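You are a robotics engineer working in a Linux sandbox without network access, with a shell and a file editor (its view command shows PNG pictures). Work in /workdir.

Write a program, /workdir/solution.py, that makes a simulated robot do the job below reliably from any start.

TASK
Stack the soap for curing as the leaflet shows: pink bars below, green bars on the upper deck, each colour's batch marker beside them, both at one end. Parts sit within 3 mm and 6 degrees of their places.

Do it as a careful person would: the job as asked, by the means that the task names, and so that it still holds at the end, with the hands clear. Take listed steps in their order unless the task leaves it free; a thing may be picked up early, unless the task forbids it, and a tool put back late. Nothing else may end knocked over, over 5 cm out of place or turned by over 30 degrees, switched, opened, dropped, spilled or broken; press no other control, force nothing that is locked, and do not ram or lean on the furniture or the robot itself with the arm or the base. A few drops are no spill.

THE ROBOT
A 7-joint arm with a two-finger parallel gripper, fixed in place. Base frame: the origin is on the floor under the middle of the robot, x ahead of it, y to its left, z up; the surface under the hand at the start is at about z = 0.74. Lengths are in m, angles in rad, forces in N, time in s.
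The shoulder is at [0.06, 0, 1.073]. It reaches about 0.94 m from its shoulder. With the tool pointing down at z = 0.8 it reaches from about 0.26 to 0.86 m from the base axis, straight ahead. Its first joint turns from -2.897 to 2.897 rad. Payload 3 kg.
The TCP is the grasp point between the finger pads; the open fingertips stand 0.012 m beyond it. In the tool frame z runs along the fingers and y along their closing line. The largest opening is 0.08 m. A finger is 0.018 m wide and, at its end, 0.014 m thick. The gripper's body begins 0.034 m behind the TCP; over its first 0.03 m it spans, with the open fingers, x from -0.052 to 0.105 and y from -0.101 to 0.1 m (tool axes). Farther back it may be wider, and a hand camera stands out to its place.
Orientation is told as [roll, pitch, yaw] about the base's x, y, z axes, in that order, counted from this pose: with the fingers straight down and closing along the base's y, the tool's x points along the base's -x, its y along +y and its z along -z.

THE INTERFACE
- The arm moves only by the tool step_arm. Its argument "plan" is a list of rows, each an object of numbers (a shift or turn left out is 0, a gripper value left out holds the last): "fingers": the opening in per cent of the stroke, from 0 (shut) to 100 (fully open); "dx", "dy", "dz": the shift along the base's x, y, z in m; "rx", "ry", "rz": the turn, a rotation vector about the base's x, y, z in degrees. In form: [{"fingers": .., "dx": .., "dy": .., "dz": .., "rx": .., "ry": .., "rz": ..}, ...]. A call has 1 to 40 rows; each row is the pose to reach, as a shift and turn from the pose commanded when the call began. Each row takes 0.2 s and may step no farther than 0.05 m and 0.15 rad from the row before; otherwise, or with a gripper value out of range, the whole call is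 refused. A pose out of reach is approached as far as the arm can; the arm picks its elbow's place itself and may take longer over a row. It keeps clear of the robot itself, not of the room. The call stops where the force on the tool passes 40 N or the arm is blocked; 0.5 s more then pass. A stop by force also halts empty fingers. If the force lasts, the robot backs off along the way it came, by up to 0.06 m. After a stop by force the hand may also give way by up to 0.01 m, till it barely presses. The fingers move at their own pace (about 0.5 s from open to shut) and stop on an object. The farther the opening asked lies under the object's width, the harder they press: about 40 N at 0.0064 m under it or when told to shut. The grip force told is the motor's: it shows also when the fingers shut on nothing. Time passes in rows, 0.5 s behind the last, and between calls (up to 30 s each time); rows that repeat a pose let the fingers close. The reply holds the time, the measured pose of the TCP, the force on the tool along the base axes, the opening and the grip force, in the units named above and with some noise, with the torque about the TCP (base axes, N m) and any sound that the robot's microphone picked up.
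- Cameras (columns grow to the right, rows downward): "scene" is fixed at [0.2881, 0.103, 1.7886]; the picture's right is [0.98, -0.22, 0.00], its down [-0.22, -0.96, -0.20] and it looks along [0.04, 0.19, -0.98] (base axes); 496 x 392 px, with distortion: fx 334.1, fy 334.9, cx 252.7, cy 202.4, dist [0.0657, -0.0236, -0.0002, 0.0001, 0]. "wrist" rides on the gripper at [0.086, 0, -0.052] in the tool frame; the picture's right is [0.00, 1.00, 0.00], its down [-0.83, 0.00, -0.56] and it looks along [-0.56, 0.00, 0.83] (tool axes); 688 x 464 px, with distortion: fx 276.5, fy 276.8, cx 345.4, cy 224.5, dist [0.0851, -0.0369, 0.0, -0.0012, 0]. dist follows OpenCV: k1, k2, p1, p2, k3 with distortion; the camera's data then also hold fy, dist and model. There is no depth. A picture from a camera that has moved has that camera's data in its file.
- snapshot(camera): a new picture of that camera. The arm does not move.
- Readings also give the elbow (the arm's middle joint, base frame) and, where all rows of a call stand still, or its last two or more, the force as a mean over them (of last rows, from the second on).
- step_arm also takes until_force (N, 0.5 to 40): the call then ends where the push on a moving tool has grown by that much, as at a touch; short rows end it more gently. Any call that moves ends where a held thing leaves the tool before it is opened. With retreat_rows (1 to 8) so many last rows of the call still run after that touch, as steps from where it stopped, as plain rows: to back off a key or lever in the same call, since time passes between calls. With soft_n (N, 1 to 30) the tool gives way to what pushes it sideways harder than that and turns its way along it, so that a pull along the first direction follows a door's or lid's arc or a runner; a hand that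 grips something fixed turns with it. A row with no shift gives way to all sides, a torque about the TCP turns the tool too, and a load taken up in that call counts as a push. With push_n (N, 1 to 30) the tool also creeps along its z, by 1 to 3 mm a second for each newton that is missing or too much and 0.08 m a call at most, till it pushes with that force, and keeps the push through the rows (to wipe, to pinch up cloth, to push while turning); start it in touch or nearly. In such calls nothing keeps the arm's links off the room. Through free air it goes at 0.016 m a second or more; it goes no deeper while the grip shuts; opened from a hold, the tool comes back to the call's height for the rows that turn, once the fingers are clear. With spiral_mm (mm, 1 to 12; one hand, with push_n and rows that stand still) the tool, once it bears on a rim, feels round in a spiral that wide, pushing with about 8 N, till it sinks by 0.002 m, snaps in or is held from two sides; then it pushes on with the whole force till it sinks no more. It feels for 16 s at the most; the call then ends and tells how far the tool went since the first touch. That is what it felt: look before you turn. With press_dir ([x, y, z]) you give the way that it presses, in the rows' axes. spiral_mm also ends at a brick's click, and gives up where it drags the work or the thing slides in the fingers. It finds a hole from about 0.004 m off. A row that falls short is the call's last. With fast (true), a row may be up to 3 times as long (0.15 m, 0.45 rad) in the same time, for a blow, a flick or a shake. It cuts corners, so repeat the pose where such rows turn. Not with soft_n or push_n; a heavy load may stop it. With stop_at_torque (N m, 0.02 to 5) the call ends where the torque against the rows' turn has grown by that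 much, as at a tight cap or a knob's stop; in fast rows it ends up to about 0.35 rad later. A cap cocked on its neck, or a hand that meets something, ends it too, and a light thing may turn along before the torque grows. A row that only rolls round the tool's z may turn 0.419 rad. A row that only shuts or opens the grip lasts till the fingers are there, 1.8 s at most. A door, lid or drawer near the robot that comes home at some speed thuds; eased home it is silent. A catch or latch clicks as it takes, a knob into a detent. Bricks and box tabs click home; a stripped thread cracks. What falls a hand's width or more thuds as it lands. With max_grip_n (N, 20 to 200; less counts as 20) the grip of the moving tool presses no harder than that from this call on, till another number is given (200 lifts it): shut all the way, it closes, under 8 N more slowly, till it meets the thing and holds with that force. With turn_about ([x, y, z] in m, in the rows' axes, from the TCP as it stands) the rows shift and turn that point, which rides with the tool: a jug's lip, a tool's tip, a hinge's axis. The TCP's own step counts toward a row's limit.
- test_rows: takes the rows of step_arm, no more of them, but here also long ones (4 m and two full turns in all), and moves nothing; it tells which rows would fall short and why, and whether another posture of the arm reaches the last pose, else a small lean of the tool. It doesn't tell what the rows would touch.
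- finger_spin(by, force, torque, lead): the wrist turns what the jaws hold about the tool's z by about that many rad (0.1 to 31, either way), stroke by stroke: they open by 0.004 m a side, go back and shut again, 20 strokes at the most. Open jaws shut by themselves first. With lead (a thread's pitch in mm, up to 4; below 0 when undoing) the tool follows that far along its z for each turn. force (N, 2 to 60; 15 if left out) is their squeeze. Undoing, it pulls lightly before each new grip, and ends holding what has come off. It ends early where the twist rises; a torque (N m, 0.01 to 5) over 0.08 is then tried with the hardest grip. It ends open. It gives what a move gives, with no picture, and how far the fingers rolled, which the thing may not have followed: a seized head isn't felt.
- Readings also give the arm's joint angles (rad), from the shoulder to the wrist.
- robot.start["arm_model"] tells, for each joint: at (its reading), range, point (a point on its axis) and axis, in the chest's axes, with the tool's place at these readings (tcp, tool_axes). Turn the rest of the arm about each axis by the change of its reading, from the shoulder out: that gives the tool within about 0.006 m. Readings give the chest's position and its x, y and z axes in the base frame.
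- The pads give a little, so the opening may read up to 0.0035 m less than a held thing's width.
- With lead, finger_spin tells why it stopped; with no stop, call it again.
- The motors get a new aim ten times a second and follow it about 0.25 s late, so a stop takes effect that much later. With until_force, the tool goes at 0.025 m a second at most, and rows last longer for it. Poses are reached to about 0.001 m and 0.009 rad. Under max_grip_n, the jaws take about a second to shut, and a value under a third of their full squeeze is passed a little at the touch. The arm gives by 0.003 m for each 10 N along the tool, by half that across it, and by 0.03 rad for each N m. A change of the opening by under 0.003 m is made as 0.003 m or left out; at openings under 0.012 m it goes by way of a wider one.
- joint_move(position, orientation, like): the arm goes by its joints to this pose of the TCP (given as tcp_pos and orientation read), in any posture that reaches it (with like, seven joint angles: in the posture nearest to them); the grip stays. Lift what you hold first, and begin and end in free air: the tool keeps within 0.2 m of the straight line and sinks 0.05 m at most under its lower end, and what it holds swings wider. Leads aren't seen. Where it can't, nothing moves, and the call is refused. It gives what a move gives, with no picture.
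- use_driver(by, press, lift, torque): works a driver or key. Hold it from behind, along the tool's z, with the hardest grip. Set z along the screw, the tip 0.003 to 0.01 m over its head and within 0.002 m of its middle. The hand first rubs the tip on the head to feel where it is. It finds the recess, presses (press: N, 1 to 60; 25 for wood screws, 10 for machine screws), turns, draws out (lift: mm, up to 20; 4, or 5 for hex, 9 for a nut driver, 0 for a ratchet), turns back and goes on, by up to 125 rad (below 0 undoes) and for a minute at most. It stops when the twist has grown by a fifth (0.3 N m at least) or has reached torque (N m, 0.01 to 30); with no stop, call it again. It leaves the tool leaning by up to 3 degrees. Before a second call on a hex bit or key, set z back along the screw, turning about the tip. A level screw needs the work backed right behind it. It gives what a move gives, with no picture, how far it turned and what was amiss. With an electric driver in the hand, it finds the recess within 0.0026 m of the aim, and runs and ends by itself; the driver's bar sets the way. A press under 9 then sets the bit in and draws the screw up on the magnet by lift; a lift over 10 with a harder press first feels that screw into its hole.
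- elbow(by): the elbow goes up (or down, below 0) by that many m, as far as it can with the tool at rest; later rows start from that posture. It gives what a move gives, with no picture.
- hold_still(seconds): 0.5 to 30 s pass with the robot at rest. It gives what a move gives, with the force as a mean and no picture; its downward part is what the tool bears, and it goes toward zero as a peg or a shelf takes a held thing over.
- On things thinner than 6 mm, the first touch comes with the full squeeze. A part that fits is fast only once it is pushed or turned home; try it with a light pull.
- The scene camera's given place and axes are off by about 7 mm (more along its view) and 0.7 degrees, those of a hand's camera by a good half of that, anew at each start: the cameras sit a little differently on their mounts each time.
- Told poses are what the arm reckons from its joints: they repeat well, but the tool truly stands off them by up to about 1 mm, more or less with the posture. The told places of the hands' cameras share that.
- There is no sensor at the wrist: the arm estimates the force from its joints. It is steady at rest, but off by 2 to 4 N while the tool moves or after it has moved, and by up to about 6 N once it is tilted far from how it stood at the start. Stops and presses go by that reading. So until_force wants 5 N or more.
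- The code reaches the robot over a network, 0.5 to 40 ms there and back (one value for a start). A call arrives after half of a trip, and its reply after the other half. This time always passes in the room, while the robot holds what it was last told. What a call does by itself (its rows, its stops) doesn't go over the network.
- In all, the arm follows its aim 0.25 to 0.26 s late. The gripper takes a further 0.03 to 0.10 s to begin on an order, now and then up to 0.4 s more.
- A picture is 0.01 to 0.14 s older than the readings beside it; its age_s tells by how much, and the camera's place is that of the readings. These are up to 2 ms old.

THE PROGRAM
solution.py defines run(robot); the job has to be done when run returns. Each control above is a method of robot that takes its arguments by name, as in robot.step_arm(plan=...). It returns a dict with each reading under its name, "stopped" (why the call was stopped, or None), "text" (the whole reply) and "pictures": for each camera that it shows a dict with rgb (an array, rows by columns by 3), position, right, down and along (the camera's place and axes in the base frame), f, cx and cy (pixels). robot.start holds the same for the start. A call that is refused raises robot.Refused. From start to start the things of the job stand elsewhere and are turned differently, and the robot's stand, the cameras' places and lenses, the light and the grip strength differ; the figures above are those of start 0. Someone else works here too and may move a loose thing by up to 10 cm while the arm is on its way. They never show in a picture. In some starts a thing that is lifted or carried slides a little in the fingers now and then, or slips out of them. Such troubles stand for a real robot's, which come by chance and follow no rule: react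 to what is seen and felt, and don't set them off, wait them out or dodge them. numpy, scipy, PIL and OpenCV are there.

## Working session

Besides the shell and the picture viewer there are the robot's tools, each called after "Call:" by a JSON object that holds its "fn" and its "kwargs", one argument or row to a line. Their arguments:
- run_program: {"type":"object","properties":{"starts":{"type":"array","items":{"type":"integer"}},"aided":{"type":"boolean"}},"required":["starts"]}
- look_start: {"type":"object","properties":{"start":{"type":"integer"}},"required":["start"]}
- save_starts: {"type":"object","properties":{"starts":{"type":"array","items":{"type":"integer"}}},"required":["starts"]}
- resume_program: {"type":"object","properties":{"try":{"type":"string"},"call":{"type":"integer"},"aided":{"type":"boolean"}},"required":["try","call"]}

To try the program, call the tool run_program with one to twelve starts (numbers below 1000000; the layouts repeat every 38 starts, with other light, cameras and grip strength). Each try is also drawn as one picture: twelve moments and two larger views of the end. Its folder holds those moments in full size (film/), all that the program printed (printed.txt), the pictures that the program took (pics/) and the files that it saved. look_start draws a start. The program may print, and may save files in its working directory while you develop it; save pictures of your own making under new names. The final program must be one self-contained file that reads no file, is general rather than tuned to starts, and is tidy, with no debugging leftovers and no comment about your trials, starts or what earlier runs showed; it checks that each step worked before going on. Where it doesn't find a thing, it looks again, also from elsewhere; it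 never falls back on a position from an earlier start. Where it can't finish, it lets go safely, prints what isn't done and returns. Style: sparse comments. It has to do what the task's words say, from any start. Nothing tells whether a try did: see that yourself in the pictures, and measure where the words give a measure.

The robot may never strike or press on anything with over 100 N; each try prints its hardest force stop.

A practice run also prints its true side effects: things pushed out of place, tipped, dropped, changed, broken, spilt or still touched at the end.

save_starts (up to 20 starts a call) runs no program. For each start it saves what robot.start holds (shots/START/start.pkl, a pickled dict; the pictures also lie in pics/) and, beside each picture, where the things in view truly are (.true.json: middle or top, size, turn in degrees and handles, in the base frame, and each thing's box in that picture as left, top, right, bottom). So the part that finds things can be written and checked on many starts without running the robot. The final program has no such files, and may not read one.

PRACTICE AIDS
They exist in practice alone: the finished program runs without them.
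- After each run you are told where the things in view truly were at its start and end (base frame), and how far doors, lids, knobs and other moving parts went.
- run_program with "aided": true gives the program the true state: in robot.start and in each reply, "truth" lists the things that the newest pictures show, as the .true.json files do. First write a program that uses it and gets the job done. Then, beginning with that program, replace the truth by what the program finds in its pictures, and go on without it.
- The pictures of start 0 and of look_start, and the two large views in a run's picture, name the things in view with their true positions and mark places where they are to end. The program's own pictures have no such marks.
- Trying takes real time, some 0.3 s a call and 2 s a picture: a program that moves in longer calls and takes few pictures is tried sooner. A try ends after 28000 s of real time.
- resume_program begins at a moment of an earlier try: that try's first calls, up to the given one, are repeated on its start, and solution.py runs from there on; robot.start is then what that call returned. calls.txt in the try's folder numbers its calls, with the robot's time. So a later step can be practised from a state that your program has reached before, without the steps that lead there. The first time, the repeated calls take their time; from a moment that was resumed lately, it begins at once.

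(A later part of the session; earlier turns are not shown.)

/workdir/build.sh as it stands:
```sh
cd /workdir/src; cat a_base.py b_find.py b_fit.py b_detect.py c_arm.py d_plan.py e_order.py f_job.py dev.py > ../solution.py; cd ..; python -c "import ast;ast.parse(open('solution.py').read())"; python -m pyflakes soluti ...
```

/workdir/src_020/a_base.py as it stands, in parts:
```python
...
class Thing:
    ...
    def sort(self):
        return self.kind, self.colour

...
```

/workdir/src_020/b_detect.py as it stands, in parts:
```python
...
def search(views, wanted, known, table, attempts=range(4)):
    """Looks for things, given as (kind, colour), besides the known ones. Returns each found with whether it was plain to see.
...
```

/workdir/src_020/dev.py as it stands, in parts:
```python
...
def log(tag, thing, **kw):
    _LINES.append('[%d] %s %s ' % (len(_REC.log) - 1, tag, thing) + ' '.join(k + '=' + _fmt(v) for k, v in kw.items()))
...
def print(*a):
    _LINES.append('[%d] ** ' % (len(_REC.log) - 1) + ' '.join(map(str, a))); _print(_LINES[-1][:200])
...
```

View /workdir/v/a.png

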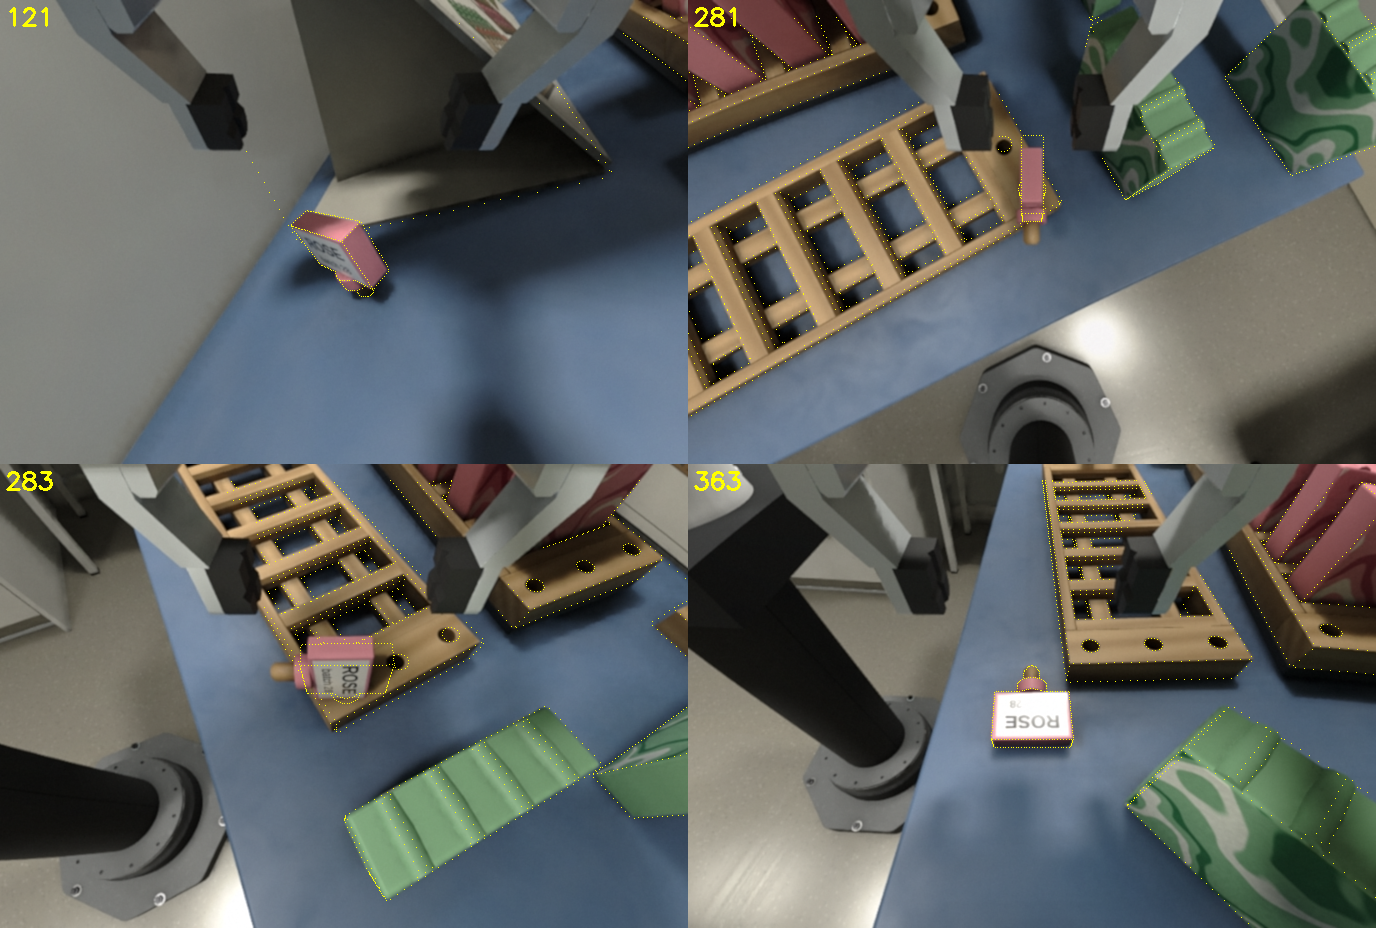

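```bash
cd /workdir; export OMP_NUM_THREADS=1 OPENBLAS_NUM_THREADS=1; cat t52.py; cat mkres.py; python - <<'E'
import re,glob,numpy as np,collections
V=collections.defaultdict(list)
for f in glob.glob('runs/016*/log.txt')+glob.glob('runs/020*/log.txt'):
    for l in open(f):
        m=re.search(r'locate (?:pink |green )?(\w+) kept=([\d.]+) best=([\d.]+)',l)
        if m: V['locate',m[1]].append(max(float(m[2]),float(m[3])))
        m=re.search(r'put (?:pink |green )?(\w+) sup=([\d.]+)',l)
        if m: V['put',m[1]].append(float(m[2]))
for k,v in sorted(V.items()): print(k,len(v),np.sort(v)[:7],np.median(v))
E
```

```text
from sim import *
from rl import states
def revive(run,k=None):
    L,S=states(run); k=k or max(S); s=S[k][0]['state']; W=[Thing(*t[:3]) for t in s['things']]; table=Table.__new__(Table); table.T=s['table']
    A=shift(*apply(table.T,(0,-0.1,0.33)))@turn(z=heading(table.T)+np.pi/2)@DOWN
    j=Dry(W,table,L[0][2],A)
    for t,e in zip(W,s['things']):
        if e[3]: t.place,t.pose=min(((p,q) for ps in j.planner.steps for p in ps if p.wants==t.sort for q in p.poses),key=lambda a:sum(apart(a[0].support.T@a[1],t.T)*np.array([1,0.01])))
        t.strayed=not t.upright
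    return j
if __name__=='__main__':
  for run in sys.argv[1:]:
    j=revive(run); G['print']=lambda *a:j.out.append('!'+a[0][:30]); t0=time.time()
    try: j.work()
    except Failure as e: j.out.append('FAIL '+str(e))
    print(run,time.time()-t0,' '.join(j.out))
# solution.py that goes on from the state at a snapshot of an earlier try: python mkres.py RUN CALL [survey]
import sys,pickle,base64,zlib,subprocess,numpy as np
run,call=sys.argv[1],int(sys.argv[2]); L=pickle.load(open(f'runs/{run}/log.pkl','rb'))
k=max(i for i,e in enumerate(L[:call+1]) if 'state' in e[2]); s=L[k][2]['state']
st={a:b for a,b in L[0][2].items() if a!='text'}; st['pictures']={'wrist':dict(st['pictures']['wrist'])}; st['pictures']['wrist']['rgb']=None
def plain(o):
    if isinstance(o,np.ndarray): return o.tolist()
    if isinstance(o,np.generic): return o.item()
    if isinstance(o,dict): return {a:plain(b) for a,b in o.items()}
    if isinstance(o,(list,tuple)): return [plain(b) for b in o]
    return o
subprocess.run(['sh','build.sh'])
open('solution.py','a').write(f'''
_S,_ST={plain(s)!r},{plain(st)!r}
_run2=run
def run(robot):
    class P:
        Refused=robot.Refused; start=_ST
        def __getattr__(s,n): return getattr(robot,n)
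    _ST['pictures']['wrist']['rgb']=np.zeros((464,688,3),np.uint8)
    _run2(P())
def _first(self):
    self.arm.reply=self.robot.hold_still(seconds=0.5); self.arm.aim=self.arm.T
    self.cast,self.fix=np.float32(_S['cast']),np.array(_S['fix']); self.things+=[Thing(k,c,np.array(T)) for k,c,T,_ in _S['things']]
    table=Table.__new__(Table); table.T=np.array(_S['table']); self.planner=Planner(self.things,table,self.kinematics)
    for t,e in zip(self.things,_S['things']):
        if e[3]: t.place,t.pose=min(((p,q) for ps in self.planner.steps for p in ps if p.wants==t.sort for q in p.poses),key=lambda a:sum(apart(a[0].support.T@a[1],t.T)*np.array([1,0.01])))
    self.begun=True
    if _S['held'] is not None: del self.things[_S['held']]
    {'self.recover(False)' if len(sys.argv)>3 else 'pass'}
    for t in self.things: t.strayed=not t.upright
Job.first_survey=_first
''')
print('state from call',k)
('locate', 'bar') 202 [0.52 0.6  0.63 0.66 0.66 0.66 0.67] 0.86
('locate', 'base') 169 [0.46 0.46 0.6  0.61 0.63 0.63 0.63] 0.74
('locate', 'deck') 118 [0.22 0.49 0.53 0.55 0.56 0.57 0.58] 0.66
('locate', 'holder') 3 [0.76 0.79 0.81] 0.79
('locate', 'marker') 40 [0.37 0.57 0.61 0.63 0.68 0.69 0.69] 0.8
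('locate', 'post') 66 [0.72 0.8  0.81 0.81 0.82 0.83 0.83] 0.9
('put', 'bar') 190 [0.36 0.52 0.6  0.61 0.62 0.63 0.64] 0.83
('put', 'deck') 13 [0.5  0.56 0.6  0.62 0.62 0.63 0.63] 0.63
('put', 'marker') 38 [0.03 0.55 0.58 0.59 0.62 0.64 0.65] 0.79
('put', 'post') 65 [0.17 0.28 0.72 0.73 0.73 0.75 0.76] 0.85
```

```bash
cd /workdir; cat build.sh; wc -l src/*; cat src/a_base.py src/c_arm.py
```

```text
cd /workdir/src; cat a_base.py b_find.py b_fit.py b_detect.py c_arm.py d_plan.py e_order.py f_job.py dev.py > ../solution.py; cd ..; python -c "import ast;ast.parse(open('solution.py').read())"; python -m pyflakes solution.py 2>/dev/null | head
   425 src/a_base.py
   230 src/b_detect.py
    98 src/b_find.py
   180 src/b_fit.py
   150 src/c_arm.py
   380 src/d_plan.py
    56 src/dev.py
   174 src/e_order.py
   412 src/f_job.py
    26 src/t_drop.py
    13 src/t_near.py
    15 src/t_reach.py
    25 src/t_survey.py
  2184 total
"""Builds the soap curing stack in the leaflet's order: pink bars and marker, posts, deck, green bars and marker.

Poses are 4x4 matrices in the base frame, lengths in m, angles in rad.
"""
import itertools
from collections import Counter, namedtuple

import cv2
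import numpy as np
from scipy import ndimage, sparse
from scipy.optimize import least_squares
from scipy.spatial import cKDTree
from scipy.spatial.transform import Rotation

TABLE = 0.74
DEG = np.pi / 180


class Failure(Exception):
    """The job can't go on."""


class Setback(Exception):
    """A step didn't work out, or things aren't where they were."""


class Misfit(Setback):
    """The held thing sits in the hand otherwise than its move allows."""


# ---------------------------------------------------------------- poses

def shift(x=0.0, y=0.0, z=0.0):
    T = np.eye(4)
    T[:3, 3] = x, y, z
    return T


def turn(x=0.0, y=0.0, z=0.0):
    T = np.eye(4)
    T[:3, :3] = cv2.Rodrigues(np.array([x, y, z], float))[0]
    return T


def step(d):
    return shift(*d[:3]) @ turn(*d[3:])


def inv(T):
    out = np.eye(4)
    out[:3, :3] = T[:3, :3].T
    out[:3, 3] = -T[:3, 3] @ T[:3, :3]
    return out


def apply(T, points):
    return np.asarray(points) @ T[:3, :3].T + T[:3, 3]


def rotvec(T):
    return Rotation.from_matrix(T[:3, :3]).as_rotvec()


def heading(T):
    return np.arctan2(T[1, 0], T[0, 0])


def wrap(angle):
    return (angle + np.pi) % (2 * np.pi) - np.pi


def at_height(T, z):
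    return shift(z=z - T[2, 3]) @ T


def backed(tool, distance):
    """A tool pose drawn back as nearly upward as it can be along its pads."""
    way = (0, 0, 1) - tool[2, 1] * tool[:3, 1]
    return shift(*(distance * way / norm(way))) @ tool


def apart(A, B):
    """Distance and angle between two poses."""
    return norm(A[:3, 3] - B[:3, 3]), np.arccos(np.clip(((A[:3, :3] * B[:3, :3]).sum() - 1) / 2, -1, 1))


def norm(v):
    return np.linalg.norm(v, axis=-1)


def either(*values):
    return sorted({s * v for v in values for s in (-1, 1)}, key=abs)


def ramp(x, low, high):
    return np.clip((x - low) / (high - low), 0, 1)


DOWN = turn(y=np.pi)


# ---------------------------------------------------------------- shapes

class Solid:
    """A convex solid through rings of vertices (counter-clockwise, from the bottom up)."""

    def __init__(self, rings, sharp=True):
        rings = np.array(rings, float)
        levels, n = rings.shape[:2]
        self.corners = rings.reshape(-1, 3)
        self.centre = self.corners.mean(0)
        self.swollen = self.corners + 0.004 * np.sign(np.round(self.corners - self.centre, 6))
        after = np.roll(rings, -1, 1)
        normals = np.cross(after[:-1] - rings[:-1], rings[1:] - rings[:-1]).reshape(-1, 3)
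        normals = np.vstack([normals / norm(normals)[:, None], [[0, 0, -1], [0, 0, 1]]])
        self.planes = np.c_[normals, -(normals @ self.corners.T).max(1)]
        self.edges = []
        for k, i in itertools.product(range(levels), range(n)):
            below = (k - 1) * n + i if k else -2
            above = k * n + i if k < levels - 1 else -1
            self.edges.append((rings[k, i], after[k, i], below, above, sharp or k in (0, levels - 1)))
            if k < levels - 1:
                self.edges.append((rings[k, i], rings[k + 1, i], above, k * n + (i - 1) % n, sharp))

    def entry(self, eye, rays):
        """Where each ray from the eye enters the solid, in ray lengths; inf where it misses."""
        gap = self.planes[:, :3] @ eye + self.planes[:, 3]
        rate = rays @ self.planes[:, :3].T + 1e-12
        t = -gap / rate
        first = np.where(rate < 0, t, 0).max(1)
        last = np.where(rate > 0, t, np.inf).min(1)
        return np.where(first < last, first, np.inf)


def rectangle(xs, ys, z):
    x0, x1 = sorted(xs)
    y0, y1 = sorted(ys)
    return [(x0, y0, z), (x1, y0, z), (x1, y1, z), (x0, y1, z)]


def both(half, middle=0.0):
    return middle - half, middle + half


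def box(xs, ys, zs):
    return Solid([rectangle(xs, ys, z) for z in sorted(zs)])


def lathe(*profile):
    a = np.arange(20) * np.pi / 10
    return Solid([np.c_[1.006 * r * np.cos(a), 1.006 * r * np.sin(a), np.full(20, z)] for r, z in profile], False)


def spread(a, b, spacing):
    n = max(1, round(norm(np.subtract(b, a)) / spacing))
    return a + np.outer((np.arange(n) + 0.5) / n, np.subtract(b, a))


def box_points(boxes, spacing):
    return np.array([p for spans in boxes for p in itertools.product(*(np.linspace(a, b, 2 + int((b - a) / spacing)) for a, b in spans))])


class Shape:
    """Convex solids, with sample points on their edges (for pictures) and faces (for clearance)."""

    def __init__(self, solids, spacing=0.0025, holes=()):
        self.solids, self.spacing, self.holes = solids, spacing, holes
        corners = np.vstack([s.corners for s in solids])
        self.low, self.high = corners.min(0), corners.max(0)
        self.boxes = np.array([np.c_[s.corners.min(0), s.corners.max(0)] for s in solids])
        self.centre, self.half = (self.low + self.high) / 2, (self.high - self.low) / 2
        self.radius = norm(corners - self.centre).max()
        rows = [(p, (b - a) / norm(b - a), s.centre - p, s.planes[f], s.planes[g], sharp)
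                for s in solids for a, b, f, g, sharp in s.edges for p in spread(a, b, spacing)]
        # Where solids adjoin there is no edge.
        rows = [row for row, gap in zip(rows, self.distance(np.array([r[0] + 3e-4 * np.array([r[3][:3] - r[4][:3], r[4][:3] - r[3][:3]]) for r in rows]).reshape(-1, 3)).reshape(-1, 2).min(1)) if gap > 0]
        for hole, a in itertools.product(holes, np.arange(16) * np.pi / 8):
            out = np.array([np.cos(a), np.sin(a), 0])
            rows.append((hole + 0.0055 * out, (-out[1], out[0], 0), out, (0, 0, 1, 0), (0, 0, -1, 0), True))
        self.points, self.along, self.inward, self.face_a, self.face_b, self.sharp = map(np.array, zip(*rows))
        cells = np.random.default_rng(0).uniform(self.low, self.high, (4000, 3))
        self.body = cells[self.distance(cells) < -0.0015][:150]
        cell = max(0.005, 1.5 * spacing)
        cells = box_points([zip(self.low, self.high)], cell)
        cloud = np.vstack([corners, self.points, cells[abs(self.distance(cells) + 0.4 * cell) < 0.5 * cell]])
        self.cloud = cloud[np.unique(np.round(cloud / 0.002), axis=0, return_index=True)[1]]

    def distance(self, points):
        """Signed distance of points from the shape, a little low off its corners."""
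        return np.min([(points @ s.planes[:, :3].T + s.planes[:, 3]).max(1) for s in self.solids], 0)

    def outline(self, eye):
        """Edge points that face the eye: places, directions, inward directions, and which lie on the silhouette."""
        eye = np.append(eye, 1)
        a, b = self.face_a @ eye > 0, self.face_b @ eye > 0
        use = (a != b) | (a & b & self.sharp)
        return self.points[use], self.along[use], self.inward[use], (a != b)[use]


SLOTS = 0.046 * (np.arange(6) - 2.5)
RIDGES = 0.020 * (np.arange(4) - 1.5)
SLOT_DEPTH = 0.008
HOLE_X, HOLE_Y = 0.157, 0.040
HOLES = np.array([(x * HOLE_X, y * HOLE_Y, 0) for x in (-1, 1) for y in (-1, 0, 1)])
PEG, POST_BODY = 0.013, 0.095
DECK_HEIGHT, BASE_HEIGHT, HOLDER_HEIGHT = 0.018, 0.028, 0.016


def rack():
    solids = [Solid([rectangle(both(half, x), both(0.047), z)
                     for half, z in ((0.0085, -SLOT_DEPTH), (0.0085, -0.002), (0.0065, 0))])
              for x in 0.046 * np.arange(-3, 4)]
    for s in (-1, 1):
        solids += [box((s * 0.142, s * 0.172), both(0.055), (-DECK_HEIGHT, 0)),
                   box(both(0.142), (s * 0.047, s * 0.055), (-DECK_HEIGHT, 0)),
                   box(both(0.142), (s * 0.018, s * 0.032), (-0.014, -SLOT_DEPTH))]
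    return Shape(solids, 0.005, HOLES)


# A rack's origin is the middle of its top; every other origin is the middle of the foot, with x across the thickness.
LOW_PEG = lathe((0.003, 0), (0.005, 0.003), (0.005, PEG))
SHAPES = {
    "bar": Shape([box(both(0.013), both(0.044), (0, 0.0655))]
                 + [Solid([rectangle(both(0.012), both(0.004, y), 0.0655), rectangle(both(0.0118), both(0.0015, y), 0.0675)])
                    for y in RIDGES]),
    "marker": Shape([box(both(0.006), both(0.022), (0.021, 0.051)), lathe((0.009, PEG), (0.009, 0.021)), LOW_PEG], 0.0015),
    "post": Shape([lathe((0.009, PEG), (0.009, PEG + POST_BODY)), LOW_PEG,
                   lathe((0.005, PEG + POST_BODY), (0.005, 0.118), (0.003, 0.121))]),
    "base": rack(),
    "deck": rack(),
    "holder": Shape([box(both(0.0675), both(0.020), (0, HOLDER_HEIGHT))], 0.004),
    "leaflet": Shape([Solid([rectangle(both(0.212), (0, 0.195), 0), rectangle(both(0.212), (0.140, 0.144), 0.266)])], 0.008),
}
SHAPES["leaflet"].cloud = SHAPES["leaflet"].cloud * (1.03, 1.03, 1.06) - (0, 0.006, 0)


class Thing:
    def __init__(self, kind, colour, T):
        self.kind, self.colour, self.T = kind, colour, T
        self.shape = SHAPES[kind]
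        self.place = self.pose = None
        self.strayed = self.awry = False

    def __str__(self):
        return f"{self.colour} {self.kind}" if self.kind in ("bar", "marker") else self.kind

    @property
    def centre(self):
        return apply(self.T, self.shape.centre)

    @property
    def upright(self):
        return self.T[2, 2] > 0.97

    @property
    def cloud(self):
        return apply(self.T, self.shape.cloud)

    @property
    def sort(self):
        return self.kind, self.colour

    @property
    def done(self):
        return self.place is not None and self.place.wants == self.sort

    def at(self, T):
        return Thing(self.kind, self.colour, T)

    def entry(self, eye, rays):
        out = np.full(len(rays), np.inf)
        to = self.centre - eye
        near = to @ to - (rays @ to) ** 2 / (rays ** 2).sum(1) < self.shape.radius ** 2
        if near.any():
            eye, rays = apply(inv(self.T), eye), rays[near] @ self.T[:3, :3]
            out[near] = np.min([s.entry(eye, rays) for s in self.shape.solids], 0)
        return out

    def distance(self, points):
        return self.shape.distance(apply(inv(self.T), points))

    def overlaps(self, other):
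        if norm(self.centre - other.centre) > self.shape.radius + other.shape.radius:
            return False
        return any((a.distance(apply(b.T, b.shape.body)) < -0.001).mean() > 0.04 for a, b in ((self, other), (other, self)))


def finger_solids(opening):
    """Both fingers as the hand camera sees them, slightly enlarged, in the tool frame."""
    levels = ((-0.045, 0.008, 0.027), (-0.022, 0.008, 0.027), (-0.007, 0, 0.0155), (0.0105, 0, 0.0155))
    solids = []
    for s in (-1, 1):
        rings = [rectangle(both(0.0105), (s * (opening / 2 + a - 0.0012), s * (opening / 2 + b)), z) for z, a, b in levels]
        solids += [Solid(rings[k:k + 2]) for k in range(3)]
    return solids


def hand_boxes(opening):
    """The gripper as boxes in the tool frame (rows of x, y and z spans); the first ten are the fingers."""
    w = opening / 2
    steps = ((0, 0.0145, -0.007, 0.012), (0, 0.0163, -0.0105, -0.007), (0, 0.0182, -0.013, -0.0105),
             (0.003, 0.021, -0.018, -0.013), (0.005, 0.026, -0.036, -0.018))
    fingers = [(both(0.009), sorted((s * (w + a), s * (w + b))), (z0, z1)) for s in (-1, 1) for a, b, z0, z1 in steps]
    return np.array(fingers + [
        (both(0.021), both(0.102), (-0.065, -0.034)), (both(0.032), both(0.104), (-0.130, -0.065)),
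        ((-0.053, -0.02), both(0.020), (-0.088, -0.038)), ((0.068, 0.108), both(0.018), (-0.082, -0.038)),
        ((0.02, 0.08), both(0.008), (-0.120, -0.060)), (both(0.05), both(0.05), (-0.300, -0.105)),
        (both(0.045), both(0.095), (-0.165, -0.130))])


# ---------------------------------------------------------------- pictures

def chroma(rgb):
    log = np.log(cv2.GaussianBlur(rgb.astype(np.float32), (0, 0), 0.8) + 6)
    return np.stack([log[..., 0] - log[..., 1], log[..., 2] - log[..., 1]], -1)


def colour_cast(picture):
    values = chroma(picture["rgb"])[picture["rgb"][..., 1] > 50]
    cast = np.array([0.03, -0.08])
    for reach in (0.16, 0.1):
        cast = np.median(np.vstack([values[norm(values - cast) < reach], cast]), 0)
    return cast.astype(np.float32)


class View:
    """A picture with its camera model, the likeness of each pixel to each colour, and the fingers in it."""

    # hue and half its width in degrees, and the saturations between which the likeness rises
    COLOURS = {"pink": (14, 32, 0.09, 0.19), "green": (-140, 38, 0.07, 0.16), "blue": (128, 30, 0.07, 0.16),
               "wood": (-57, 22, 0.15, 0.26), "brown": (-43, 19, 0.24, 0.36)}

    def __init__(self, picture, cast, fix=np.eye(4), tool=None, opening=None):
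        self.rgb = picture["rgb"]
        self.smooth = cv2.GaussianBlur(self.rgb, (0, 0), 0.6)
        u, _, vt = np.linalg.svd(np.array([picture["right"], picture["down"], picture["along"]]).T)
        self.told = shift(*picture["position"])
        self.told[:3, :3] = u @ vt
        self.T = self.told @ fix
        self.f = np.array([picture["f"], picture.get("fy", picture["f"])])
        self.c = np.array([picture["cx"], picture["cy"]])
        self.dist = np.array(picture.get("dist", np.zeros(5)), float)
        self.size = np.array(self.rgb.shape[1::-1])
        self.tool, self.opening = tool, opening
        raw = chroma(self.rgb)
        self.like = self.classify(raw - cast, self.COLOURS)
        self.like["brown"] *= ramp((raw - cast) @ np.float32([1, 0.55]), 0.08, 0.14)
        # Overexposure washes out both the colour and the cast.
        glare = ramp(self.smooth.max(-1).astype(np.float32), 200, 232)
        for name, like in self.classify(2.2 * raw, ("pink", "green")).items():
            self.like[name] = np.maximum(self.like[name], glare * like)
        self.like["white"] = ramp(norm(raw - cast), 0.2, 0.11) * ramp(self.smooth[..., 1].astype(np.float32), 25, 45)
        self.like["dark"] = ramp(self.smooth.max(-1).astype(np.float32), 42, 26) * (1 - self.like["blue"])
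        self.frame = np.ones(self.rgb.shape[:2], np.uint8)
        self.frame[-16:] = tool is None
        self.free = self.frame.copy()
        if tool is not None:
            for solid in finger_solids(opening):
                self.paint(self.free, apply(tool, solid.corners), 0)

    def classify(self, c, names):
        hue, saturation = np.degrees(np.arctan2(c[..., 1], c[..., 0])), norm(c)
        return {name: ramp(abs((hue - h + 180) % 360 - 180), w + 6, w - 6) * ramp(saturation, low, high)
                for name in names for h, w, low, high in [self.COLOURS[name]]}

    @property
    def eye(self):
        return self.T[:3, 3]

    def project(self, points):
        q = (np.asarray(points) - self.eye) @ self.T[:3, :3]
        z = np.maximum(q[..., 2], 1e-4)
        x, y = q[..., 0] / z, q[..., 1] / z
        r = np.minimum(x * x + y * y, 2.6)
        k1, k2, p1, p2, k3 = self.dist
        g = 1 + r * (k1 + r * (k2 + r * k3))
        xc, yc = np.clip(x, -2, 2), np.clip(y, -2, 2)
        uv = np.stack([x * g + 2 * p1 * xc * yc + p2 * (r + 2 * xc * xc), y * g + p1 * (r + 2 * yc * yc) + 2 * p2 * xc * yc], -1)
        return np.clip(uv * self.f + self.c, -2e4, 2e4)

    def rays(self, uv):
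        camera = np.array([[self.f[0], 0, self.c[0]], [0, self.f[1], self.c[1]], [0, 0, 1]])
        xy = cv2.undistortPoints(np.array(uv, float).reshape(-1, 1, 2), camera, self.dist)[:, 0]
        return np.c_[xy, np.ones(len(xy))] @ self.T[:3, :3].T

    def on_level(self, uv, z):
        rays = self.rays(uv)
        return self.eye + rays * ((z - self.eye[2]) / np.minimum(rays[:, 2:], -0.02))

    def paint(self, image, points, value):
        hull = cv2.convexHull(np.round(self.project(points)).astype(np.int32))
        cv2.fillConvexPoly(image, hull, value)

    def hide(self, thing):
        for solid, image in itertools.product(thing.shape.solids, (self.free, self.frame)):
            self.paint(image, apply(thing.T, solid.swollen), 0)

    def likeness(self, thing, uv):
        own = sample(self.like[thing.colour], uv)
        also = {"marker": {"white": 0.7}, "post": {"wood": 0.3, "dark": 0.5}}.get(thing.kind, {})
        return np.max([own] + [weight * sample(self.like[name], uv) for name, weight in also.items()], 0)

    def sees(self, points, things, depth=None):
        """Which points lie in the picture with nothing before them (or before `depth` along their rays)."""
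        uv, local = self.project(points), apply(inv(self.tool), points)
        held = (abs(local[:, 1]) < self.opening / 2 + 0.002) & (local[:, 2] < 0.03) | (local[:, 0] > 0.011)
        keep = np.where(held, sample(self.frame, uv), sample(self.free, uv)) > 0.99
        rays = points[keep] - self.eye
        first = np.min([t.entry(self.eye, rays) for t in things] + [np.full(len(rays), np.inf)], 0)
        keep[keep] = first > (1 if depth is None else depth[keep]) - 0.0008 / norm(rays)
        return keep


def sample(image, uv, method=cv2.INTER_LINEAR):
    if not uv.size:
        return np.zeros(uv.shape[:-1] + image.shape[2:], np.float32)
    grid = np.asarray(uv, np.float32).reshape(-1, uv.shape[-2], 2)
    out = cv2.remap(image, grid, None, method, borderMode=cv2.BORDER_CONSTANT, borderValue=0)
    return out.reshape(uv.shape[:-1] + image.shape[2:]).astype(np.float32)


def level_grid(centre, half, z, cell):
    a = np.arange(-round(half / cell), round(half / cell) + 1) * cell
    x, y = np.meshgrid(centre[0] + a, centre[1] + a)
    return np.stack([x, y, np.full(x.shape, z)], -1)


# ---------------------------------------------------------------- the arm

FOLDED = 0.517


def read_pose(reply):
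    T = shift(*reply["tcp_pos"])
    T[:3, :3] = Rotation.from_euler("xyz", reply["orientation"]).as_matrix()
    return T @ DOWN


class Kinematics:
    def __init__(self, start):
        model = start["arm_model"]
        chest = np.array(start["chest position"])
        self.at, self.range = np.array(model["at"]), np.array(model["range"])
        self.points = np.array(model["point"]) + chest
        self.axes = np.array(model["axis"]) / norm(model["axis"])[:, None]
        self.shoulder = self.points[0]
        self.tool = read_pose(start)
        wrist = apply(inv(self.tool), self.points[5])
        self.wrist_back, self.wrist_aside = -wrist[2], norm(wrist[:2])
        self.length = norm(self.points[3] - self.shoulder) + norm(self.points[5] - self.points[3])

    def slack(self, tools):
        """By how much the arm would be short of straight at each tool pose."""
        to = tools[..., :3, 3] - self.wrist_back * tools[..., :3, 2] - self.shoulder
        along = (to * tools[..., :3, 2]).sum(-1)
        return self.length - np.hypot(along, np.sqrt((to ** 2).sum(-1) - along ** 2) - self.wrist_aside)

    def forward(self, q):
        R, t, points, axes = np.eye(3), np.zeros(3), [], []
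        for point, axis, angle in zip(self.points, self.axes, q - self.at):
            points.append(R @ point + t)
            axes.append(R @ axis)
            R = R @ cv2.Rodrigues(axis * angle)[0]
            t = points[-1] - R @ point
        T = shift(*t)
        T[:3, :3] = R
        return T @ self.tool, np.array(points), np.array(axes)

    def split(self, T):
        """The tool's yaw, unwrapped to suit the last joint's range, and its lean in the yawed frame."""
        R = T @ DOWN
        w = Rotation.from_matrix(R[:3, :3]).as_quat()
        yaw = 2 * np.arctan2(w[2], w[3])
        middle = self.bearing(T) - self.range[6].mean()
        return middle + wrap(yaw - middle), rotvec(turn(z=-yaw) @ R)

    def bearing(self, T):
        return np.arctan2(T[1, 3] - self.shoulder[1], T[0, 3] - self.shoulder[0])

    def solve(self, T):
        """Joint places and axes of an elbow-up posture for a tool pose, or None where it is out of comfortable reach."""
        if not 0.001 < self.slack(T) < FOLDED:
            return None
        bearing = self.bearing(T)
        q = np.array([bearing, 0.3, 0, 1.9, 0, 0.9, bearing - self.split(T)[0]])
        low = np.maximum(self.range[:, 0] + 0.12, (-9, -9, -1.0, 0.55, -2.2, -9, -9))
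        high = np.minimum(self.range[:, 1] - (0.12, 0.12, 0.12, -0.2, 0.12, 0.2, 0.12), (9, 9, 1.0, 9, 2.2, 9, 9))
        ease = np.array([1, 1, 0.1, 1, 1, 1, 1])
        for _ in range(30):
            now, points, axes = self.forward(q)
            error = np.r_[T[:3, 3] - now[:3, 3], 0.3 * cv2.Rodrigues(T[:3, :3] @ now[:3, :3].T)[0][:, 0]]
            if norm(error) < 7e-4:
                return points, axes
            J, weights = np.c_[np.cross(axes, now[:3, 3] - points), 0.3 * axes].T, ease
            for _ in range(2):
                move = weights * J.T.dot(np.linalg.solve(J * weights @ J.T + 1e-4 * np.eye(6), error))
                weights = ease * ~((q <= low) & (move < 0) | (q >= high) & (move > 0))
            q = np.clip(q + move / max(1, abs(move).max() / 0.5), low, high)
        return None

    def blend(self, A, B, shares):
        """The tool's turns at shares of the way from A to B, going round the way that the last joint allows."""
        (yaw_a, lean_a), (yaw_b, lean_b) = self.split(A), self.split(B)
        return [turn(z=yaw_a + k * (yaw_b - yaw_a)) @ turn(*(lean_a + k * (lean_b - lean_a))) @ DOWN for k in shares]

    def sweep(self, A, B):
        (yaw_a, lean_a), (yaw_b, lean_b) = self.split(A), self.split(B)
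        return np.hypot(yaw_b - yaw_a, norm(lean_b - lean_a))

    def between(self, A, B, stride=0.045, angle=0.13, least=1):
        """Poses from A (left out) to B."""
        way = B[:3, 3] - A[:3, 3]
        n = max(least, int(np.ceil(max(norm(way) / stride, self.sweep(A, B) / angle))))
        shares = np.arange(1, n + 1) / n
        return [shift(*(A[:3, 3] + k * way)) @ R for k, R in zip(shares, self.blend(A, B, shares))]


class Arm:
    def __init__(self, robot):
        self.robot = robot
        self.kinematics = Kinematics(robot.start)
        self.reply = robot.start
        self.aim = self.T

    @property
    def T(self):
        return read_pose(self.reply)

    @property
    def width(self):
        return self.reply["width"]

    def follow(self, poses, opening=None, **options):
        """Runs through the poses, one to a row. Returns why the arm stopped early, or None."""
        for k in range(0, len(poses), 20):
            part, rows = poses[k:k + 20], []
            for T in part:
                values = np.r_[T[:3, 3] - self.aim[:3, 3], rotvec(T @ inv(self.aim)) / DEG]
                rows.append(dict(zip(("dx", "dy", "dz", "rx", "ry", "rz"), map(float, values))))
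                if opening is not None:
                    rows[-1]["fingers"] = float(np.clip(opening / 0.0008, 0, 100))
            try:
                self.reply = self.robot.step_arm(plan=rows, **options)
            except self.robot.Refused as refusal:
                return str(refusal)
            # The commanded pose isn't told: it is tracked from the rows and, in free air, pulled toward the readings.
            error = inv(part[-1]) @ self.T
            distance, angle = apart(part[-1], self.T)
            if self.reply["stopped"] or distance > 0.008 or angle > 0.05:
                self.aim = self.T
                return self.reply["stopped"] or "out of reach"
            pull = 0 if options else 1 if distance > 0.002 or angle > 0.02 else 0.25
            self.aim = part[-1] @ step(pull * np.r_[error[:3, 3], rotvec(error)])
            if "leant on" in self.reply["text"]:
                return "the arm leant on something"
        return None

    def lift_elbow(self):
        posture = self.kinematics.solve(self.T)
        if posture and norm(posture[0][3] - self.reply["elbow"]) > 0.03:
            try:
                self.reply = self.robot.elbow(by=0.2)
            except self.robot.Refused:
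                pass

    def move(self, *goals, stride=0.045, rest=0, **options):
        poses = [self.aim]
        for goal in goals:
            poses += self.kinematics.between(poses[-1], goal, stride)
        return self.follow(poses[1:] + poses[-1:] * rest, **options)

    def grip(self, opening):
        aim = self.aim
        self.follow([aim], opening)
        self.aim = aim
```

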